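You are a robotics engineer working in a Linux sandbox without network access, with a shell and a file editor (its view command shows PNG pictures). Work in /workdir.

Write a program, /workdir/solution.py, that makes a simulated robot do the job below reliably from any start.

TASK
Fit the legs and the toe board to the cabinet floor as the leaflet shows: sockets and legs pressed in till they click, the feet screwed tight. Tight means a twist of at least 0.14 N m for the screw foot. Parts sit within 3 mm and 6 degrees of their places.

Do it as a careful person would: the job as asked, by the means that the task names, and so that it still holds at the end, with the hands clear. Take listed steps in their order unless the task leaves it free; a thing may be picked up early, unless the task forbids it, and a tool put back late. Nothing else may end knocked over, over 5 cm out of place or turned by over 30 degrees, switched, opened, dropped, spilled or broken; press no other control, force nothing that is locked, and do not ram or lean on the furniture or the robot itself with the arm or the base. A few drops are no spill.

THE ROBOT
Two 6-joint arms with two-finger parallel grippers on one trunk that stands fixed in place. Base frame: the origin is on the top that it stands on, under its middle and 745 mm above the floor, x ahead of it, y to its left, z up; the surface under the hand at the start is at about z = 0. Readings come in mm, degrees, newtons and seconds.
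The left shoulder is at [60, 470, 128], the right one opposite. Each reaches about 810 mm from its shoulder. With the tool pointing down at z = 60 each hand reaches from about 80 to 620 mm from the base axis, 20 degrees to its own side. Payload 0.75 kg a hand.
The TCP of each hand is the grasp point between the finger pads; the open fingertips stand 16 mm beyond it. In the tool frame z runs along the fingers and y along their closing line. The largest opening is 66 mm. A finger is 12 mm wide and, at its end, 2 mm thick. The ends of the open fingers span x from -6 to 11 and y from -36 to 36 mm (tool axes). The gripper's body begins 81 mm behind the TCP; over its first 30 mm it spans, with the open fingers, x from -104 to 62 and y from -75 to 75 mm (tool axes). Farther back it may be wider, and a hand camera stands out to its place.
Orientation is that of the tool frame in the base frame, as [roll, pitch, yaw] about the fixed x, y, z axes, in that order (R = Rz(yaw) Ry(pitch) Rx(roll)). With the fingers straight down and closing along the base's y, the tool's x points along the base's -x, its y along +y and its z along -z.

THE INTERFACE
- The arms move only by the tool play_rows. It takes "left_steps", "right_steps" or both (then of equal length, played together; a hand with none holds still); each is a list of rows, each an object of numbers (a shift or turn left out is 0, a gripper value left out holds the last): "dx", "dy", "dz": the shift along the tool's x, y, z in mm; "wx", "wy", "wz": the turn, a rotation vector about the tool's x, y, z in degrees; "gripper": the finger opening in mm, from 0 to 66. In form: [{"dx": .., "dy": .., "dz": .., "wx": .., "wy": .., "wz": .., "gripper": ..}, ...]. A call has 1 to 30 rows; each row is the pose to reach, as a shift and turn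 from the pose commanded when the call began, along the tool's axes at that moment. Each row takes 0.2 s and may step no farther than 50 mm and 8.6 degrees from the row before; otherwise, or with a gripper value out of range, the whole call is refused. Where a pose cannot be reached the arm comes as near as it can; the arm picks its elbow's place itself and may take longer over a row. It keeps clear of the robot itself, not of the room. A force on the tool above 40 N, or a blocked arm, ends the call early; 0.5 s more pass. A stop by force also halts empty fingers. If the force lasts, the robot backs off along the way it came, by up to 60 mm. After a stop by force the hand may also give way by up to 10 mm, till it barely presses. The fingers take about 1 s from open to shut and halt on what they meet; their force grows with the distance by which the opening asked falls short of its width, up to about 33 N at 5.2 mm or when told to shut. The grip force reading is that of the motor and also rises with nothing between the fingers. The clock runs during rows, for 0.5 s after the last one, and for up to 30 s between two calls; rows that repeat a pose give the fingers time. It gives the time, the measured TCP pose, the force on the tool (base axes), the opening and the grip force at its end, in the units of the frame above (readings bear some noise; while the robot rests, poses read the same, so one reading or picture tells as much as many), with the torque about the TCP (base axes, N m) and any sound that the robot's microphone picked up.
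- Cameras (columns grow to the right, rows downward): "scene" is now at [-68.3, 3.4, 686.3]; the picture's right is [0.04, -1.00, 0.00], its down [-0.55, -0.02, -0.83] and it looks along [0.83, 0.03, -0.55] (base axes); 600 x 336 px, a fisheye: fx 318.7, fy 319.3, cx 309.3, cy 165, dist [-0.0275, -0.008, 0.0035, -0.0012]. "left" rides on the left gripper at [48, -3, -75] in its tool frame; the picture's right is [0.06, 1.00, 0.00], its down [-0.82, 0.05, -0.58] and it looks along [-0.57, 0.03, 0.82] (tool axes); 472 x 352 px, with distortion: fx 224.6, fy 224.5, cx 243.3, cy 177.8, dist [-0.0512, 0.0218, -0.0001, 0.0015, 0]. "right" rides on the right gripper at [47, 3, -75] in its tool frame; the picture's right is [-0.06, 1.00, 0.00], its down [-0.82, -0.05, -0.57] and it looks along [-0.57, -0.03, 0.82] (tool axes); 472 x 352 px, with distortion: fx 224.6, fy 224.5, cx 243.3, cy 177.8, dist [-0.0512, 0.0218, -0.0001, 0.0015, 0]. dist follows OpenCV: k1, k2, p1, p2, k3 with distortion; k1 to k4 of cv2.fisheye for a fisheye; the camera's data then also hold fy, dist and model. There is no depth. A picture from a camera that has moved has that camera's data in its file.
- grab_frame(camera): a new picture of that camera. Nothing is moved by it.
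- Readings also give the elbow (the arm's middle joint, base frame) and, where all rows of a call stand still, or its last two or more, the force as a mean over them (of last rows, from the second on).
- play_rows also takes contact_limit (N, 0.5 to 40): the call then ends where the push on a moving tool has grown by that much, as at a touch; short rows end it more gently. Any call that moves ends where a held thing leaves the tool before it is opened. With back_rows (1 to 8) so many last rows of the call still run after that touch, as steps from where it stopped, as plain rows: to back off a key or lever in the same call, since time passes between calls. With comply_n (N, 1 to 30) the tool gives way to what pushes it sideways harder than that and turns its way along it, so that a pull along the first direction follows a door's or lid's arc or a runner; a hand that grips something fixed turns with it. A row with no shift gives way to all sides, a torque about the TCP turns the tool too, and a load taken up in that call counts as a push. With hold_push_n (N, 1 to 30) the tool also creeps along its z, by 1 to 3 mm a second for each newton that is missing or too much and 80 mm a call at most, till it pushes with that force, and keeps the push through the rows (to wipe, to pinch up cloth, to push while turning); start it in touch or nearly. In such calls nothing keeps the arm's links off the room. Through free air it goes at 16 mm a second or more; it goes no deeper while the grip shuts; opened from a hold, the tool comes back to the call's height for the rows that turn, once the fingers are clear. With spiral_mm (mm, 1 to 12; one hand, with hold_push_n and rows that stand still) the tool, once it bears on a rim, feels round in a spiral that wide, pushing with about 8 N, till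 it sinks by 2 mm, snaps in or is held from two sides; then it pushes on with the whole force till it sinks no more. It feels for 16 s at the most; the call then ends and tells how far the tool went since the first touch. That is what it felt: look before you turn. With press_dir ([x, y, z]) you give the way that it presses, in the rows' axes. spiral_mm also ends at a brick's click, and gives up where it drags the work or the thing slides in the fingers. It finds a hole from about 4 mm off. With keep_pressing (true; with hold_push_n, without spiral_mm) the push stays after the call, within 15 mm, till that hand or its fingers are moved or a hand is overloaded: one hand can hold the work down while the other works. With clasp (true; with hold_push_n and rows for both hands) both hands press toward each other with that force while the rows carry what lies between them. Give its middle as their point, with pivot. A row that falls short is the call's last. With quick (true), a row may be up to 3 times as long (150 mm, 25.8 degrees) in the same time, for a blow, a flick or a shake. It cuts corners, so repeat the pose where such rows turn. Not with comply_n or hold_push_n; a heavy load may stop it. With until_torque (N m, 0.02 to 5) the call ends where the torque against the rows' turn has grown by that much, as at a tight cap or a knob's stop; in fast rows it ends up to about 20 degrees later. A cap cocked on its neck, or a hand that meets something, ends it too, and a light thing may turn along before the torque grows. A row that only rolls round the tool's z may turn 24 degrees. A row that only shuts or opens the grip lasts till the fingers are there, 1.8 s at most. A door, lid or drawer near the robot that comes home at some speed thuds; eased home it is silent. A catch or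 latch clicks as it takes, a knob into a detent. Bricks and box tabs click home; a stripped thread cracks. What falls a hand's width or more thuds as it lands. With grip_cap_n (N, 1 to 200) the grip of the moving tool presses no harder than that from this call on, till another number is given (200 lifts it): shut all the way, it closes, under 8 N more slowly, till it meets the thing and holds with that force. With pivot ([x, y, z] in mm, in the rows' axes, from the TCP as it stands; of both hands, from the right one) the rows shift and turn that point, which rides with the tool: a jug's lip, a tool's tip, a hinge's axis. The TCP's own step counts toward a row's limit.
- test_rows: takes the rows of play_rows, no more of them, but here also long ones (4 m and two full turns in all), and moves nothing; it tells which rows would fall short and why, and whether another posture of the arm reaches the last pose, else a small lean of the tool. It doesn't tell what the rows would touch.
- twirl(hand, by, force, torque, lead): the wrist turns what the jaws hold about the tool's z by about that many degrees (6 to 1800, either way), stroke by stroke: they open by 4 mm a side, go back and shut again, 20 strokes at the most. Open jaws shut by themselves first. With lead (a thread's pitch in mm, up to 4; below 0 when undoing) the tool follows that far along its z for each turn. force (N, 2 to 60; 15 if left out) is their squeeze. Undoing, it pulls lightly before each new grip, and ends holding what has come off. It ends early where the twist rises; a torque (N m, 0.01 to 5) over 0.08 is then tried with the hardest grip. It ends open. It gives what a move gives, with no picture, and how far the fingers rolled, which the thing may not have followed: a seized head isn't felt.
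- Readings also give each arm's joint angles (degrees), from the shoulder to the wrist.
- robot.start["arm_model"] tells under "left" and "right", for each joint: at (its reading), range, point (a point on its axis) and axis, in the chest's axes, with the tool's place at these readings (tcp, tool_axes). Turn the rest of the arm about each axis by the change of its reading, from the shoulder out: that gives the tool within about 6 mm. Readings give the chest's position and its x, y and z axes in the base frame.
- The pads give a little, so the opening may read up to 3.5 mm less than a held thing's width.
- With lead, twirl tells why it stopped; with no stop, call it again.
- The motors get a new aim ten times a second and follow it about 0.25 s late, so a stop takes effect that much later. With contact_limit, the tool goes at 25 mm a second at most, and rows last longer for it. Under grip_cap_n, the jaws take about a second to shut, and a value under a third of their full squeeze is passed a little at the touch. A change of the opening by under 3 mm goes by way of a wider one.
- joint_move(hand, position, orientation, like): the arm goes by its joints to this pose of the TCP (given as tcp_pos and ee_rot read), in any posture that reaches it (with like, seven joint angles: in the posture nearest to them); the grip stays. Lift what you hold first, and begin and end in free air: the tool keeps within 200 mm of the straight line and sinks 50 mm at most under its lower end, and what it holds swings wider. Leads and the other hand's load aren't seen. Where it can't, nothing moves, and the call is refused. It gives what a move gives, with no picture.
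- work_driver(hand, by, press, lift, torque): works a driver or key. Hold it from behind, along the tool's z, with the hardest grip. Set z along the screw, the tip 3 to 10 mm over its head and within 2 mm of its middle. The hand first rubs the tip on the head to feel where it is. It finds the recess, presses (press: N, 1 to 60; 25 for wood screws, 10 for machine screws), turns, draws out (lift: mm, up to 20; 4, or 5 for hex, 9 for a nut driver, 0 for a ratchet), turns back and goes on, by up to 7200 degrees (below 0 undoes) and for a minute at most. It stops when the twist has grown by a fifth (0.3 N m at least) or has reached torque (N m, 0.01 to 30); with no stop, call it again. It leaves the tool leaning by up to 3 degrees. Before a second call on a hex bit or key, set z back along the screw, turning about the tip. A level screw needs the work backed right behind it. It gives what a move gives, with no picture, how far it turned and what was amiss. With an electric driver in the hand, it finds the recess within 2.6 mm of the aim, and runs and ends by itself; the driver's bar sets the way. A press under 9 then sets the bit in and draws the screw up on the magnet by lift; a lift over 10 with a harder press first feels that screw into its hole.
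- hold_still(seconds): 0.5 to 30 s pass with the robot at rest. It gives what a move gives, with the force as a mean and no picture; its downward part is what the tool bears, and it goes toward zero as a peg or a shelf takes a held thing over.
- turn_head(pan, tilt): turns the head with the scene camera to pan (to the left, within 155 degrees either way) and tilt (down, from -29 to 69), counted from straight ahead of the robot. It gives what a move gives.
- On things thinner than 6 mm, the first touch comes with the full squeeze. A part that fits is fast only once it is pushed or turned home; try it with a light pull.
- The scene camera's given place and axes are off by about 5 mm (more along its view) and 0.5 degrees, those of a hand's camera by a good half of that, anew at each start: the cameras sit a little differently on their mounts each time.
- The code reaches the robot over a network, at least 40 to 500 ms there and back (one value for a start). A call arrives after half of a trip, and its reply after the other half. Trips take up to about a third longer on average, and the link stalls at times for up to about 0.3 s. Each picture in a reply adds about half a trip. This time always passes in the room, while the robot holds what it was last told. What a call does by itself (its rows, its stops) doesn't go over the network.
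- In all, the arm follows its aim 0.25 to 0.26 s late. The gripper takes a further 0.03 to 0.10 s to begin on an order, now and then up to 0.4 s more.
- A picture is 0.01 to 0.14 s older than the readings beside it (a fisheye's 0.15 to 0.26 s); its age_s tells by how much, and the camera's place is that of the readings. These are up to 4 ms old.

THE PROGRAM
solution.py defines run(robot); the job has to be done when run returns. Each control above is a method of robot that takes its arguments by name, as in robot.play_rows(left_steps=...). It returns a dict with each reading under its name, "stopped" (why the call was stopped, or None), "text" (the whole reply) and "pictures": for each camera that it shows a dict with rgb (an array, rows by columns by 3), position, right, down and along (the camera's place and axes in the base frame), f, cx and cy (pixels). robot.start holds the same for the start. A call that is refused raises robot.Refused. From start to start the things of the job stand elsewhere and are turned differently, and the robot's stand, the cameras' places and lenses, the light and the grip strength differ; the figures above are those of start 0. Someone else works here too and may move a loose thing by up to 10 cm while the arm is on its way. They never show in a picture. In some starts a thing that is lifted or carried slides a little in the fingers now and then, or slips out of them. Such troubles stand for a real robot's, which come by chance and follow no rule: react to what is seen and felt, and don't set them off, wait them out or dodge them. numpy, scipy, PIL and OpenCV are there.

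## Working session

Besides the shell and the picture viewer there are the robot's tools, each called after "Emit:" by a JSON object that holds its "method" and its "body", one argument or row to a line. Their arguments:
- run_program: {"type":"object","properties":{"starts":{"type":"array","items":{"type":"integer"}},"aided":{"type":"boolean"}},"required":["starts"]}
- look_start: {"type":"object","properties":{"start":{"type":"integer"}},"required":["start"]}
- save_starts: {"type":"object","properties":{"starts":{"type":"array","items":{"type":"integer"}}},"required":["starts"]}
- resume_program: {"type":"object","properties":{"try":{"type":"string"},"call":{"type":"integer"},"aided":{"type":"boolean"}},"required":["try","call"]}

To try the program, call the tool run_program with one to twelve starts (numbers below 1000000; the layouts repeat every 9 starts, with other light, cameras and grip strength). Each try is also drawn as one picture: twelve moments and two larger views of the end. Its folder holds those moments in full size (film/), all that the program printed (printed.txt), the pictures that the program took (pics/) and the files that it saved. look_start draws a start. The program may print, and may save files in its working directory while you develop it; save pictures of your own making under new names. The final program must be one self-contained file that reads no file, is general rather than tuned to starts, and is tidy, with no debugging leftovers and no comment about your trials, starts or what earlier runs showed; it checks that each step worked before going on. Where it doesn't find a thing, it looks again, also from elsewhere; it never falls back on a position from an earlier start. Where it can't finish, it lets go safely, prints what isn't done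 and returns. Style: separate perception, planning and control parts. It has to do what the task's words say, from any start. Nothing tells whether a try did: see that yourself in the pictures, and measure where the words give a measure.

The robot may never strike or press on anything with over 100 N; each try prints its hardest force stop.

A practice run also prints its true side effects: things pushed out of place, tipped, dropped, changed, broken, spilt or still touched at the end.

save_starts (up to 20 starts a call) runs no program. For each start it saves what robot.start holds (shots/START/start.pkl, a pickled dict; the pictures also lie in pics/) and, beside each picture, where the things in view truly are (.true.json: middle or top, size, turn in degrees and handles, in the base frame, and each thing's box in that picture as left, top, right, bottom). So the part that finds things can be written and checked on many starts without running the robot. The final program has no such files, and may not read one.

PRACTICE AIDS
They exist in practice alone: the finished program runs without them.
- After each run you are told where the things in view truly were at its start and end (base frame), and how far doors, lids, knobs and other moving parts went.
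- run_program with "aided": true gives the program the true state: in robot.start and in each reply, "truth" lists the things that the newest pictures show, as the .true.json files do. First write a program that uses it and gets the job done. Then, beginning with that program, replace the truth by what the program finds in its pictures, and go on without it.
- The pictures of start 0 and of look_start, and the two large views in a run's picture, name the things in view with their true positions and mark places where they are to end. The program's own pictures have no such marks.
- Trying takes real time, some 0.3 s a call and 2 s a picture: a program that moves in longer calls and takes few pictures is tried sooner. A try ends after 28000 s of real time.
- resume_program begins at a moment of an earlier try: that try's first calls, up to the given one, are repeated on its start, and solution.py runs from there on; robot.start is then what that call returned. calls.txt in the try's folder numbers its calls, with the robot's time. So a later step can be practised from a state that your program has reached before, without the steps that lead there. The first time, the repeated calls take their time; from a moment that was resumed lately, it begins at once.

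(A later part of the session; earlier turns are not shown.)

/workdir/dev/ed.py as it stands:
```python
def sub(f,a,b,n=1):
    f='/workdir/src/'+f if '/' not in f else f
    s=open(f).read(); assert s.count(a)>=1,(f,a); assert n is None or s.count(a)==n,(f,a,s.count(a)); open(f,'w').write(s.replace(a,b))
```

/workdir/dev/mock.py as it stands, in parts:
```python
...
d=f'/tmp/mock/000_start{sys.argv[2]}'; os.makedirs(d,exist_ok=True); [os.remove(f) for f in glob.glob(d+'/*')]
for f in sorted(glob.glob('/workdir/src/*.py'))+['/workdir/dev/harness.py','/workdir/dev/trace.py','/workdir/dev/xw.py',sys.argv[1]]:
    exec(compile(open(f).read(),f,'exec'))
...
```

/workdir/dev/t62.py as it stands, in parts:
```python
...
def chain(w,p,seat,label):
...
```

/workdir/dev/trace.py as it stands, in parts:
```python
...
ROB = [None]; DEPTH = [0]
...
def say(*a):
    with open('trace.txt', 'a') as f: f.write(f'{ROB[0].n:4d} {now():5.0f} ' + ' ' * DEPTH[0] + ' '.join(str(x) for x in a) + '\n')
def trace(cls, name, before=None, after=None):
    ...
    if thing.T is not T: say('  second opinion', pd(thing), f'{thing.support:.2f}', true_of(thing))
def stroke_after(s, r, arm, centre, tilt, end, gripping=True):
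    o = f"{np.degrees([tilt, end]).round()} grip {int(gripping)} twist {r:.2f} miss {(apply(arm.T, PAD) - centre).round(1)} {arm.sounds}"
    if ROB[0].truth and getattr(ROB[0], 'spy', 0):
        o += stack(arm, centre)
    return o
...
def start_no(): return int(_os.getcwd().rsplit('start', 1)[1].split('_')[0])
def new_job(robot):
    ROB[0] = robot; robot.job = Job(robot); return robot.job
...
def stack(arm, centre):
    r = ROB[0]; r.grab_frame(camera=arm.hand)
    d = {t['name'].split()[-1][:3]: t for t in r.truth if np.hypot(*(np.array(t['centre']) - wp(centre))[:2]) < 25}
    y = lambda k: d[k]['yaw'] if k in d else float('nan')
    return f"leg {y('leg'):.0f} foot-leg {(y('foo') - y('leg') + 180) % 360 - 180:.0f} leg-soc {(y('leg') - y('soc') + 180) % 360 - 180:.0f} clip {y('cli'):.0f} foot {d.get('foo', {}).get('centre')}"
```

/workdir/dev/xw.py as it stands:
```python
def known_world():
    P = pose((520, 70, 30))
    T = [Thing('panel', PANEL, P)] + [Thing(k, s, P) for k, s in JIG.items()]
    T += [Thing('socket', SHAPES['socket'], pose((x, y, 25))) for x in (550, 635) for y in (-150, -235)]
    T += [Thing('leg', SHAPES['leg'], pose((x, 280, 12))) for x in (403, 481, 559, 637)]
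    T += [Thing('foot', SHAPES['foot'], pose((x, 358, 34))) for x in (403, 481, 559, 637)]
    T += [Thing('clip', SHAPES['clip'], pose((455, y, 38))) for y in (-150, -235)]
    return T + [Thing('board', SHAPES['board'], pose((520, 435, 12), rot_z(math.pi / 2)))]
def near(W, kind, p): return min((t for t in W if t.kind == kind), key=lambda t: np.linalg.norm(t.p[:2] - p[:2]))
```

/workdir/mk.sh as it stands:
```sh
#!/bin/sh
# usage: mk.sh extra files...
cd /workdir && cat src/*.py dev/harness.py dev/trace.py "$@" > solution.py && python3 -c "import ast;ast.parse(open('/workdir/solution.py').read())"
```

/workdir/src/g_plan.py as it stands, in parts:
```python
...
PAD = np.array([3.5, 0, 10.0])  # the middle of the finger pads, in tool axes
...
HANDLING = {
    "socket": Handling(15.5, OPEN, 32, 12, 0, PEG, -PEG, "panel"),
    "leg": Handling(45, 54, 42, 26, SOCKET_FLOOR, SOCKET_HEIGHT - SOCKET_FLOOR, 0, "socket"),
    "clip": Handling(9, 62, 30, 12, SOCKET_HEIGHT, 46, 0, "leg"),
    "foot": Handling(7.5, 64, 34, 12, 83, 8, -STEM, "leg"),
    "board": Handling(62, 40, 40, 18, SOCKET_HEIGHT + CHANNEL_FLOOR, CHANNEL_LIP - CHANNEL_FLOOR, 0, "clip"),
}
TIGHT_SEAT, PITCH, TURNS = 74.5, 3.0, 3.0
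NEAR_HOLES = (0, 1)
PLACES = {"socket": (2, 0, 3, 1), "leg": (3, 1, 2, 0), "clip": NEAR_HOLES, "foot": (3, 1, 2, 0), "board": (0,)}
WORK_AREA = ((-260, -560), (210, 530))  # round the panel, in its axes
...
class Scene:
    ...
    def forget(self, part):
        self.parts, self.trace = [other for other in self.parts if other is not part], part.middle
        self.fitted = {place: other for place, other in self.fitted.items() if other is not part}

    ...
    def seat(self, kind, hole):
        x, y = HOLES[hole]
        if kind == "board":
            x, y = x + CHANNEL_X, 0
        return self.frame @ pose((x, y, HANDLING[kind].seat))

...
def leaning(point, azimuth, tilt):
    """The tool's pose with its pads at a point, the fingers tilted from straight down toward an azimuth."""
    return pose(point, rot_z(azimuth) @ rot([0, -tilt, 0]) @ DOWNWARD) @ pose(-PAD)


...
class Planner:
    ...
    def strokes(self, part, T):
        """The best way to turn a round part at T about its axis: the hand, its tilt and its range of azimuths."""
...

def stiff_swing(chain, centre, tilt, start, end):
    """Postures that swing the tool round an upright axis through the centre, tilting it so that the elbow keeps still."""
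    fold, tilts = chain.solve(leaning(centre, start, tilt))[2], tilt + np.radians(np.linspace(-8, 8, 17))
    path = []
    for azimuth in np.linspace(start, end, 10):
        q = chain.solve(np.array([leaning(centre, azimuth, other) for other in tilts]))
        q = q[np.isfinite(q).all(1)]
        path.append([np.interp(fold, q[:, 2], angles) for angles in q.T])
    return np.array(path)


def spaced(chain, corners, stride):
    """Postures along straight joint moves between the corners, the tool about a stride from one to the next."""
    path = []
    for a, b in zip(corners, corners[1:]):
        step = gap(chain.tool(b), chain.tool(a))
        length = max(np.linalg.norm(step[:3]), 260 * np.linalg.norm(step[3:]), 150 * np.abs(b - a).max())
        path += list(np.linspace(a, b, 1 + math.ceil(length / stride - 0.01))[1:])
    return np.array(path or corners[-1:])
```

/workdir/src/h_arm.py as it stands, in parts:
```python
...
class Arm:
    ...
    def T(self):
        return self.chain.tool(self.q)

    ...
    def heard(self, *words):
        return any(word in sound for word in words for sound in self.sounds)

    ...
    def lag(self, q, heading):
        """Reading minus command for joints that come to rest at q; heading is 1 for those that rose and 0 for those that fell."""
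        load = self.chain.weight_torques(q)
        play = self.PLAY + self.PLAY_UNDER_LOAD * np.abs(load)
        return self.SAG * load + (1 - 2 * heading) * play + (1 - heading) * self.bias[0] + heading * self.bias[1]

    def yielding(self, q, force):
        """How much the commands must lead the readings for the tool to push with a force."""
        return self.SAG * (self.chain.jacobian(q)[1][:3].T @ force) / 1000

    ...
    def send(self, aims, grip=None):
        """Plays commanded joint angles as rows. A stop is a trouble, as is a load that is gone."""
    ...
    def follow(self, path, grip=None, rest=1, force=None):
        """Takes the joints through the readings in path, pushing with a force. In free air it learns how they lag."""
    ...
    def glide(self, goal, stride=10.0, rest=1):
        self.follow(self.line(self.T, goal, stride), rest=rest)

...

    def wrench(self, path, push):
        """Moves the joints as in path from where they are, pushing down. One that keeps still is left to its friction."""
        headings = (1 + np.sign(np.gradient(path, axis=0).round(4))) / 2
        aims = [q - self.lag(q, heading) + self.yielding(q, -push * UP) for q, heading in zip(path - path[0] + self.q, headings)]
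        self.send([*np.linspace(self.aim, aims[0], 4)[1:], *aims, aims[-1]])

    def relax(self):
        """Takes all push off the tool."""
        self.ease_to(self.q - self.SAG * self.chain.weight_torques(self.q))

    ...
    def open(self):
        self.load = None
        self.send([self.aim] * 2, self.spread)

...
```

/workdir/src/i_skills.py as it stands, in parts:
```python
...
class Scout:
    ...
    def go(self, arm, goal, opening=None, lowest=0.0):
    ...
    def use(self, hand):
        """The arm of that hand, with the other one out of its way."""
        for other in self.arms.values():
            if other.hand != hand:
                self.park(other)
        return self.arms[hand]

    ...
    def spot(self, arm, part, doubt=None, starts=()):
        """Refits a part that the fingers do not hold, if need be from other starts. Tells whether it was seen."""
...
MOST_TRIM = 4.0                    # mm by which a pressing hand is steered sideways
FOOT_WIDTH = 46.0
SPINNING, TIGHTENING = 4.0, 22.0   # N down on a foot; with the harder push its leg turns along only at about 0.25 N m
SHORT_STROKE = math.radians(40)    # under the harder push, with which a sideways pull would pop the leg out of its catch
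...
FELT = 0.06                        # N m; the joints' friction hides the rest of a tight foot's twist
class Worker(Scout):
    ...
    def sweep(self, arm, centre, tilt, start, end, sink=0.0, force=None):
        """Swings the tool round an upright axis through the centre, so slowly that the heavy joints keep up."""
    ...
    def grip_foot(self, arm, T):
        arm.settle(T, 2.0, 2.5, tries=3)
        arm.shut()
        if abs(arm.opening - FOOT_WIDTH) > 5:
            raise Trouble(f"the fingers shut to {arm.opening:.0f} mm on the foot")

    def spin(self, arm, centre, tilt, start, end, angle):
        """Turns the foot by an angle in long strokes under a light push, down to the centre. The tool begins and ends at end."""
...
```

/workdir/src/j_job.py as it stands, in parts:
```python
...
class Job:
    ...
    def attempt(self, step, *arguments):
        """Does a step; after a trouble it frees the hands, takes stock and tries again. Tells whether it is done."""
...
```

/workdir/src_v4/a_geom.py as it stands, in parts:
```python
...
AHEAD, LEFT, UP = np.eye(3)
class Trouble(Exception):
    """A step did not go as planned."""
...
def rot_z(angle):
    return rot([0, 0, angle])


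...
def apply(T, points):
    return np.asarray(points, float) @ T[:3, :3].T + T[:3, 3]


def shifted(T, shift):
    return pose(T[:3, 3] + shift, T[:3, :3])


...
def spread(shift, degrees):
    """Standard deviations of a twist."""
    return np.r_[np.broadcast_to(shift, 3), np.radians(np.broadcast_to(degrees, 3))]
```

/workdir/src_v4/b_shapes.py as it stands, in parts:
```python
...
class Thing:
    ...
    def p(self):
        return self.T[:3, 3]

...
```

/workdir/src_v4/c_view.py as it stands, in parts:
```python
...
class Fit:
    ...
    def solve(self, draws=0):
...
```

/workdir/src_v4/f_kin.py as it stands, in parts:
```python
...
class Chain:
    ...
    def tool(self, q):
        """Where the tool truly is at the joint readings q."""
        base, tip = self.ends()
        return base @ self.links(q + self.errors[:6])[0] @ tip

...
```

Emit:
{"method": "resume_program", "body": {
  "try": "022_start756",
  "call": 369,
  "aided": true
}}

```text
start 756: the program ran to its end; ended at 914 s after 22 calls; force stops 1, the hardest at 40 N; side effects: legs foot0 is still touched; picture: runs/027_start756/film.png
truly, at the start (base frame, mm): toe clip middle [439.0, -150.0, 31.0], turned 90.0 degrees; toe clip middle [439.0, -235.0, 31.0], turned 90.0 degrees; short toe board middle [520.0, 435.0, 52.0], turned 180.0 degrees; leg socket middle [635.0, -150.0, 33.0], turned 90.0 degrees; cabinet leg middle [637.0, 280.0, 46.0], turned 90.0 degrees; screw foot middle [637.0, 358.0, 32.0], turned 90.0 degrees; leg socket middle [550.0, -150.0, 33.0], turned 90.0 degrees; cabinet leg middle [559.0, 280.0, 46.0], turned 90.0 degrees; screw foot middle [559.0, 358.0, 32.0], turned 90.0 degrees; leg socket middle [635.0, -235.0, 33.0], turned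 90.0 degrees; cabinet leg middle [481.0, 280.0, 46.0], turned 90.0 degrees; screw foot middle [481.0, 358.0, 32.0], turned 90.0 degrees; leg socket middle [550.0, -235.0, 33.0], turned 90.0 degrees; cabinet leg middle [403.0, 280.0, 46.0], turned 90.0 degrees; screw foot middle [403.0, 358.0, 32.0], turned 90.0 degrees; legs leaflet middle [174.0, 25.0, 133.0], turned 90.0 degrees
truly, at the end (base frame, mm): toe clip middle [439.0, -150.0, 31.0], turned 90.0 degrees; toe clip middle [439.0, -235.0, 31.0], turned 90.0 degrees; short toe board middle [520.0, 435.0, 52.0], turned 180.0 degrees; leg socket middle [635.0, -150.0, 33.0], turned 90.0 degrees; cabinet leg middle [604.0, 176.0, 68.0], turned 37.0 degrees; screw foot middle [604.0, 176.0, 102.0], turned 1.0 degrees; leg socket middle [550.0, -150.0, 33.0], turned 90.0 degrees; cabinet leg middle [559.0, 280.0, 46.0], turned 90.0 degrees; screw foot middle [559.0, 358.0, 32.0], turned 90.0 degrees; leg socket middle [604.0, -35.0, 38.0], turned -129.0 degrees; cabinet leg middle [604.0, -35.0, 69.0], turned 65.0 degrees; screw foot middle [481.0, 358.0, 32.0], turned 90.0 degrees; leg socket middle [604.0, 176.0, 37.0], turned 118.0 degrees; cabinet leg middle [403.0, 280.0, 46.0], turned 90.0 degrees; screw foot middle [604.0, -35.0, 103.0], turned 124.0 degrees; cabinet floor panel middle [519.0, 70.0, 21.0], turned 90.0 degrees
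Traceback (most recent call last):
  File "solution.py", line 2257, in run
    main(rec)
    ~~~~^^^^^
  File "solution.py", line 2388, in main
    arm.send([*np.linspace(arm.aim, aims[0], 4)[1:], *aims, aims[-1]]); tell(f'b {b} P {P}')
    ~~~~~~~~^^^^^^^^^^^^^^^^^^^^^^^^^^^^^^^^^^^^^^^^^^^^^^^^^^^^^^^^^^
  File "solution.py", line 1525, in send
    raise Trouble(f"the {self.hand} arm {self.stopped}")
<run_path>.Trouble: the left arm stopped in row 5 (left hand): the force on the tool passed its limit at 40 N (the readings are from after the stop); the commanded pose is now the measured one

cpu 1 time 913.8 calls 391
```

```bash
cd /workdir; cat runs/02[67]_start756/trace.txt | grep -v settle | sed -E 's/ +/ /g; s/clip nan//; s/ q \[[^]]*\]//'
```

```text
 370 875 tilt 19.0
 374 882 b 0 P 4 miss [-0.1 -0.2 1.4] F [-16.7 -1.2 2.3] M [ 0.11 -0.28 0.11] q-aim [ 0.1 0.25 -0.19 -0.18 0.26 0.38] [] leg 64 foot-leg -5 leg-soc -82  foot [604.0, 175.0, 102.0]
 380 893 b 0 P 4 miss [-1.1 0.3 0.4] F [-5.3 -0.3 5. ] M [ 0.06 -0. 0.18] q-aim [ 0.11 -0.09 0.37 -0.32 -0.15 1.07] [] leg 51 foot-leg -21 leg-soc -81  foot [604.0, 176.0, 102.0]
 386 904 b 0 P 4 miss [-0.8 -0.2 0.7] F [-15.4 -0.7 1.9] M [ 0.09 -0.08 0.22] q-aim [ 0.07 0.03 0.13 -0.33 0.06 1.47] [] leg 23 foot-leg -22 leg-soc -82  foot [604.0, 176.0, 102.0]
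 392 915 b 0 P 10 miss [-0.5 0. 1.2] F [13.8 0.2 15.9] M [0.04 0.36 0.19] q-aim [-0.01 -0.69 -0.2 0.24 -0.49 1.32] [] leg -2 foot-leg -26 leg-soc -82  foot [604.0, 176.0, 102.0]
 398 926 b 0 P 10 miss [-0.5 0. 0.3] F [-4.4 0.3 12.3] M [0.05 0.09 0.23] q-aim [ 0.11 -0.79 -0.13 -0.02 -0.33 1.45] [] leg -29 foot-leg -28 leg-soc -81  foot [604.0, 176.0, 102.0]
 404 938 b 0 P 14 miss [-0.4 0.7 0.1] F [-11.4 -2. 13.2] M [ 0.24 -0.21 0.26] q-aim [-0.02 -1.18 -0.63 0.19 -0.16 1.03] [] leg -50 foot-leg -36 leg-soc -81  foot [604.0, 176.0, 102.0]
 410 949 b 0 P 14 miss [-0.1 0.5 0.2] F [-12.4 -0.6 13.7] M [ 0.23 -0.32 0.28] q-aim [ 0.01 -1.03 -0.83 0.24 -0.3 0.95] [] leg -79 foot-leg -35 leg-soc -82  foot [605.0, 176.0, 102.0]
 416 960 b 0 P 18 miss [ 0.3 -0.4 1.6] F [-9.5 -0.4 16.6] M [ 0.11 -0.27 0.28] q-aim [ 0.07 -1.72 -0.85 0.2 -0.56 1.36] [] leg -108 foot-leg -35 leg-soc -82  foot [604.0, 176.0, 102.0]
 422 971 b -4 P 14 miss [-2.4 1.1 0.6] F [-6.9 -0.6 11.7] M [ 0.17 -0.33 0.27] q-aim [-0.09 -1.12 -0.75 0.34 -0.58 1.07] [] leg -136 foot-leg -36 leg-soc -81  foot [603.0, 177.0, 102.0]
 428 982 b 4 P 14 miss [ 1.6 -0.4 0.1] F [-17.1 -1.1 13.9] M [ 0.19 -0.08 0.3 ] q-aim [ 0.08 -1.16 -0.76 0.1 0.25 1.64] [] leg -165 foot-leg -35 leg-soc -82  foot [605.0, 176.0, 102.0]
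 434 993 b -6 P 14 miss [-5.6 2.1 1.9] F [ 8.2 1.1 17.4] M [0.1 0.1 0.2] q-aim [-0.17 -1.02 -1.04 0.13 -0.45 1.01] [] leg 166 foot-leg -35 leg-soc -82  foot [602.0, 179.0, 103.0]
 440 1004 b 6 P 14 miss [ 3.1 -1.6 -0.3] F [ 2.5 0.1 19.8] M [-0. 0.58 0.19] q-aim [ 0.29 -1.28 -0.4 -0.09 0.05 2.12] [] leg 136 foot-leg -35 leg-soc -82  foot [605.0, 175.0, 102.0]
 446 1015 b -8 P 14 miss [-6.2 2.1 1.3] F [ 4.3 -0.1 16.5] M [ 0.09 -0.06 0.08] q-aim [-0.09 -1.07 -0.95 -0.05 -0.44 0.71] ['pop'] leg 107 foot-leg -35 leg-soc -110  foot [601.0, 180.0, 102.0]
 370 875 tilt 19.0
 374 883 b 0 P 26 miss [-1. 0.1 1. ] F [ 8.8 0.5 30.3] M [0.03 0.29 0.04] q-aim [ 0.05 -2.71 -1.33 0.53 -0.75 0.24] [] leg 64 foot-leg -5 leg-soc -82  foot [604.0, 176.0, 102.0]
 380 894 b 0 P 30 miss [-1.2 0.4 -0.8] F [ 3.4 0.5 30.7] M [-0.01 0.35 0.17] q-aim [ 0.03 -3.14 -1.88 0.46 -0.67 1.3 ] [] leg 63 foot-leg -33 leg-soc -82  foot [604.0, 176.0, 102.0]
 386 905 b 0 P 34 miss [-0.4 -0.2 -0.2] F [-17.3 -2.4 27.1] M [-0.07 -0.12 0.37] q-aim [ 0.03 -3.81 -1.86 0.73 -0.97 2.1 ] [] leg 37 foot-leg -35 leg-soc -82  foot [604.0, 176.0, 102.0]
```

```bash
cd /workdir; cp -r src src_v5; python3 - <<'EOF'
import sys,re; sys.path.insert(0,'dev')
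from ed import sub
s=open('src/g_plan.py').read()
a=s.index('def stiff_swing'); b=s.index('def spaced')
s=s[:a]+'''def short_stroke(chain, centre):
    """Postures that swing the tool round an upright axis through the centre, as steeply as the arm's reach allows.

    The tool tilts on the way so that the elbow keeps still and the shoulder need not rise; their friction then stays steady.
    """
    toward, tilts = math.atan2(*(centre - chain.shoulder)[1::-1]), np.radians(np.arange(66))
    fans = [chain.solve(np.array([leaning(centre, toward + azimuth, tilt) for tilt in tilts])) for azimuth in SHORT_STROKE]
    fans = [fan[np.isfinite(fan).all(1)] for fan in fans]
    fold = max(chain.bend + math.radians(30), *(fan[0, 2] for fan in fans))
    return np.array([[np.interp(fold, fan[:, 2], angles) for angles in fan.T] for fan in fans])


'''+s[b:]
s=s.replace("TIGHT_SEAT, PITCH, TURNS = 74.5, 3.0, 3.0\n","TIGHT_SEAT, PITCH, TURNS = 74.5, 3.0, 3.0\nSHORT_STROKE = np.radians(np.linspace(7, -25, 9))  # azimuths of a tightening hand, from the line of its arm\n")
open('src/g_plan.py','w').write(s)

s=open('src/h_arm.py').read()
a=s.index('    def wrench'); b=s.index('    def relax')
s=s[:a]+'''    def wrench(self, path, push):
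        """Builds up a push down and moves the joints as in path from where they are, with the shoulder bearing down all the way."""
        heading = (path[-1] > path[0]).astype(float)
        heading[[1, 2, 4]] = 1, 0.5, 0.5
        path = path - path[0] + self.q
        rows = [(path[0], share * push) for share in (0, 1 / 3, 2 / 3)] + [(q, push) for q in (*path, path[-1])]
        self.send([q - self.lag(q, heading) + self.yielding(q, -force * UP) for q, force in rows])

'''+s[b:]
open('src/h_arm.py','w').write(s)

s=open('src/i_skills.py').read()
a=s.index('    def wrench')
s=s[:a]+'''    def wrench(self, arm, path, gripping=True):
        """One short stroke under a hard push, or the same motion with open fingers, and back. Gives the twist at its end."""
        if gripping:
            self.grip_foot(arm, arm.chain.tool(path[0]))
        arm.wrench(path, TIGHTENING * gripping)
        twist = arm.twist()
        if gripping:
            arm.relax()
            arm.open()
        arm.follow(path[::-1])
        return twist

    def tighten(self, arm, centre, angle):
        """Turns the foot by an angle and on, in short strokes, till its twist is felt twice running. Tells whether it was felt."""
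        path, felt = short_stroke(arm.chain, centre), []
        self.go(arm, shifted(arm.chain.tool(path[0]), OVER_FOOT * UP))
        arm.glide(arm.chain.tool(path[0]), 6)
        slack = np.mean([self.wrench(arm, path, False) for _ in range(2)])
        while angle > -OVERTURN[int(felt[-2:] != [True, True])]:
            felt.append(bool(self.wrench(arm, path) > slack + FELT))
            angle -= np.ptp(SHORT_STROKE)
        arm.glide(shifted(arm.T, OVER_FOOT * UP), rest=2)
        return any(felt[-3:])

    def screw(self, foot, seat):
        """Spins a foot down its thread and tightens it."""
        hand, tilt, start, end = self.planner.strokes(foot, seat)
        arm, handling = self.use(hand), HANDLING["foot"]
        down = shifted(seat, (TIGHT_SEAT - handling.seat) * UP)
        heights = [shifted(down, turns * PITCH * UP) for turns in range(4)]
        self.go(arm, leaning(apply(seat, (handling.pinch + OVER_FOOT) * UP), end + 0.35, tilt), handling.opening)
        if not self.spot(arm, foot, spread(2, (1.5, 1.5, 0)), heights):
            self.scene.forget(foot)
            raise Trouble("the foot is not to be seen on its leg")
        turns, centre = max(foot.p[2] - down[2, 3], 0) / PITCH, apply(down, handling.pinch * UP)
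        left, last_bit = (2 * math.pi * TURNS, 0.4) if turns > TURNS - 0.5 else (2 * math.pi * turns, 2.0)
        arm.glide(leaning(centre + PITCH * turns * UP, end + 0.35, tilt), 6)
        self.sweep(arm, centre + PITCH * turns * UP, tilt, end + 0.35, end)
        self.spin(arm, centre, tilt, start, end, left - last_bit)
        self.sweep(arm, centre, tilt, end, end + 0.35)
        arm.glide(shifted(arm.T, OVER_FOOT * UP))
        foot.T = down
        tight = self.tighten(arm, centre, min(left, last_bit))
        if not self.spot(arm, foot, spread(2, (1.5, 1.5, 0)), heights) or foot.p[2] > down[2, 3] + 1.8:
            raise Trouble("the foot is not seen to be down on its leg")
        if not tight:
            raise Trouble("the foot is not felt to be tight")
'''
a=s.index('SPINNING, TIGHTENING'); b=s.index('FELT =')
s=s[:a]+'''OVER_FOOT = 22.0                   # mm by which open fingers rise to be clear of a foot
SPINNING, TIGHTENING = 4.0, 16.0   # N down on a foot; with the harder push its leg turns along only at 0.2 N m or more
OVERTURN = np.radians([130, 260])  # the least and the most by which a foot is turned beyond its thread's expected end
'''+s[b:]
s=s.replace("FOOT_WIDTH = 46.0\n","FOOT_WIDTH = 46.0\n")
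open('src/i_skills.py','w').write(s)

f='/workdir/dev/trace.py'
sub(f,'''def stroke_after(s, r, arm, centre, tilt, end, gripping=True):
    o = f"{np.degrees([tilt, end]).round()} grip''','''def stroke_after(s, r, arm, path, gripping=True):
    centre = apply(arm.chain.tool(path[0]), PAD)
    o = f"{[round(math.degrees(math.acos(-T[2, 2]))) for T in arm.chain.tool(path[[0, -1]])]} grip''')
EOF
cat > dev/x15.py <<'EOF'

def margin(job, hole, sign):
    w = job.worker; foot = job.scene.fitted['foot', hole]; seat = job.scene.seat('foot', hole)
    arm = w.use(job.planner.strokes(foot, seat)[0])
    centre = apply(seat, (TIGHT_SEAT - 83 + HANDLING['foot'].pinch) * UP); out = rot_z(math.atan2(*(centre - arm.chain.shoulder)[1::-1])) @ AHEAD
    path = short_stroke(arm.chain, centre); T = arm.chain.tool(path[0])
    arm.glide(T, 6); arm.sounds = []; before = stack(arm, centre); ROB[0].spy = 0
    for b, P in [(0, 22), (0, 24)] + [(s * v, TIGHTENING) for v in (3, 4, 5, 6, 7, 8, 10) for s in (sign, -sign)]:
        w.grip_foot(arm, T)
        arm.q = arm.q + arm.chain.solve(shifted(T, b * out)) - path[0]
        arm.wrench(path, P)
        say('MARGIN', hole, b, P, 'Fr', round(arm.force @ out, 1), 'Fz', arm.force[2], 'tw', round(arm.twist(), 2), arm.sounds)
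        arm.relax(); arm.open()
        if P == 24: say('FURTHER', before, '->', stack(arm, centre))
        if arm.heard('pop'): break
        arm.follow(path[::-1])
    print('margin', hole, b, P, arm.heard('pop'))
    arm.glide(shifted(arm.T, 25 * UP), rest=2); arm.sounds = []; ROB[0].spy = 1
def main(robot):
    job = new_job(robot); robot.spy = 1; robot.limit = 1300
    n = start_no() % 12
    job.attempt(job.prepare)
    for i, hole in enumerate([(3, 2), (3, 2), (3, 0), (2, 1), (3, 2), (1, 0)][n // 2]):
        for k in ('socket', 'leg'): job.attempt(job.fit, k, hole)
        job.attempt(job.tighten, 'foot', hole)
        job.attempt(margin, job, hole, (1, -1)[(n + i) % 2])
EOF
cd dev; export OMP_NUM_THREADS=1 OPENBLAS_NUM_THREADS=1; cat x9.py; time python3 mock.py /workdir/dev/x9.py 6 | tail; grep -E "wrench> \[|!!|spin " /tmp/mock/000_start6/trace.txt | sed -E 's/ +/ /g' | cut -c1-120 | head -44
```

```text
def main(robot):
    job = new_job(robot); robot.spy = 1
    job.run()
done: sockets, legs, clips, feet and toe board are fitted
cpu 86 time 2013.6000000001745 calls 864
END [('so', 604, -35, 30), ('so', 475, -36, 30), ('so', 605, 176, 30), ('so', 474, 175, 30), ('le', 474, 175, 34), ('le', 604, 175, 34), ('le', 604, -35, 34), ('le', 475, -36, 34), ('fo', 474, 175, 105), ('fo', 604, 175, 105), ('fo', 474, -35, 104), ('fo', 605, -35, 105), ('cl', 475, 176, 56), ('cl', 474, -35, 56), ('bo', 431, 70, 33)]
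 304 599 spin [ 54. 74. 9. 1057.]
 396 852 wrench> [38, 43] grip 0 twist 0.00 miss [-0.1 -0.1 -0.1] []leg -50 foot-leg 28 leg-soc -80 clip nan foot [604.0
 399 858 wrench> [38, 43] grip 0 twist 0.00 miss [-0.2 -0.1 -0.5] []leg -50 foot-leg 28 leg-soc -80 clip nan foot [604.0
 405 871 wrench> [38, 43] grip 1 twist 0.15 miss [-0.1 -0.2 -2.8] []leg -50 foot-leg -5 leg-soc -80 clip nan foot [605.0
 412 886 wrench> [38, 43] grip 1 twist 0.15 miss [-0.1 -0.2 -0.8] []leg -50 foot-leg -37 leg-soc -80 clip nan foot [604.
 418 898 wrench> [38, 43] grip 1 twist 0.15 miss [-0.1 -0.1 -0.9] []leg -50 foot-leg -70 leg-soc -80 clip nan foot [605.
 424 911 wrench> [38, 43] grip 1 twist 0.15 miss [-0.1 0. 0.4] []leg -50 foot-leg -102 leg-soc -80 clip nan foot [605.0,
 430 923 wrench> [38, 43] grip 1 twist 0.15 miss [-0.1 0. 0.8] []leg -50 foot-leg -135 leg-soc -80 clip nan foot [605.0,
 467 998 spin [ 42. 112. -18. 1057.]
 527 1202 wrench> [12, 14] grip 0 twist 0.00 miss [ 0.1 -0.1 0.6] []leg -40 foot-leg 12 leg-soc -70 clip 0 foot [474.0, 
 530 1208 wrench> [12, 14] grip 0 twist 0.00 miss [-0.1 -0.1 -0.4] []leg -40 foot-leg 12 leg-soc -70 clip 0 foot [474.0,
 536 1221 wrench> [12, 14] grip 1 twist 0.15 miss [ 0.1 -0.1 0.8] []leg -40 foot-leg -20 leg-soc -70 clip -7 foot [474.0
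 542 1233 wrench> [12, 14] grip 1 twist 0.15 miss [-0.2 0. 0.4] []leg -40 foot-leg -52 leg-soc -70 clip -25 foot [474.0,
 548 1246 wrench> [12, 14] grip 1 twist 0.15 miss [0.1 0.1 0.2] []leg -40 foot-leg -84 leg-soc -70 clip -43 foot [474.0,
 554 1259 wrench> [12, 14] grip 1 twist 0.15 miss [-0.1 0.1 0.1] []leg -40 foot-leg -116 leg-soc -70 clip -62 foot [474.
 560 1271 wrench> [12, 14] grip 1 twist 0.15 miss [-0.2 0.1 -0.1] []leg -40 foot-leg -148 leg-soc -70 clip -80 foot [474
 582 1312 spin [ 42. 1. -84. 1057.]
 654 1522 wrench> [19, 20] grip 0 twist 0.00 miss [-0.1 0. 1. ] []leg -30 foot-leg 12 leg-soc -60 clip nan foot [605.0, 
 657 1529 wrench> [19, 20] grip 0 twist 0.00 miss [ 0. -0. 1.6] []leg -30 foot-leg 12 leg-soc -60 clip nan foot [605.0, 
 663 1542 wrench> [19, 20] grip 1 twist 0.15 miss [-0.2 0. 0.9] []leg -30 foot-leg -20 leg-soc -60 clip nan foot [604.0,
 669 1554 wrench> [19, 20] grip 1 twist 0.15 miss [-0.1 -0. 0.6] []leg -30 foot-leg -52 leg-soc -60 clip nan foot [604.0
 675 1567 wrench> [19, 20] grip 1 twist 0.15 miss [-0. 0. 1.1] []leg -30 foot-leg -84 leg-soc -60 clip nan foot [604.0, 
 681 1579 wrench> [19, 20] grip 1 twist 0.15 miss [-0.1 -0.1 0.7] []leg -30 foot-leg -116 leg-soc -60 clip nan foot [604
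 687 1592 wrench> [19, 20] grip 1 twist 0.15 miss [-0. 0.1 0.4] []leg -30 foot-leg -148 leg-soc -60 clip nan foot [604.0
 709 1633 spin [ 0. 129. -196. 1057.]
 743 1764 wrench> [1, 0] grip 0 twist 0.00 miss [-0.2 -0.1 0.6] []leg 0 foot-leg -27 leg-soc -80 clip 0 foot [474.0, 175
 746 1770 wrench> [1, 0] grip 0 twist 0.00 miss [-0. 0.1 0.5] []leg 0 foot-leg -27 leg-soc -80 clip 0 foot [474.0, 175.0
 752 1783 wrench> [1, 0] grip 1 twist 0.15 miss [-0.2 -0.1 -0.8] []leg 0 foot-leg -59 leg-soc -80 clip -4 foot [474.0, 1
 758 1795 wrench> [1, 0] grip 1 twist 0.15 miss [-0. -0. 0.2] []leg 0 foot-leg -91 leg-soc -80 clip -23 foot [474.0, 175
 764 1808 wrench> [1, 0] grip 1 twist 0.15 miss [-0.1 0.1 -0.8] []leg 0 foot-leg -123 leg-soc -80 clip -41 foot [474.0, 
 770 1821 wrench> [1, 0] grip 1 twist 0.15 miss [-0.1 -0. -0.7] []leg 0 foot-leg -155 leg-soc -80 clip -59 foot [474.0, 
 776 1833 wrench> [1, 0] grip 1 twist 0.15 miss [-0.1 -0. -0.7] []leg 0 foot-leg 173 leg-soc -80 clip -78 foot [474.0, 1
real	1m29.017s
user	1m25.505s
sys	0m1.206s
```

```bash
cd /workdir; ./mk.sh dev/x15.py; (cd dev; export OMP_NUM_THREADS=1; timeout 200 python3 mock.py /workdir/dev/x15.py 0 | tail -5)
```

```text
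margin 3 -10 16.0 False
margin 2 10 16.0 False
cpu 39 time 1273.8000000000716 calls 543
END [('so', 550, -150, 25), ('so', 550, -235, 25), ('so', 604, 175, 30), ('so', 604, -35, 30), ('le', 403, 280, 12), ('le', 481, 280, 12), ('le', 605, -34, 34), ('le', 604, 175, 34), ('fo', 604, -35, 105), ('fo', 481, 358, 34), ('fo', 559, 358, 34), ('fo', 606, 175, 104), ('cl', 455, -150, 38), ('cl', 455, -235, 38), ('bo', 520, 435, 12)]
```

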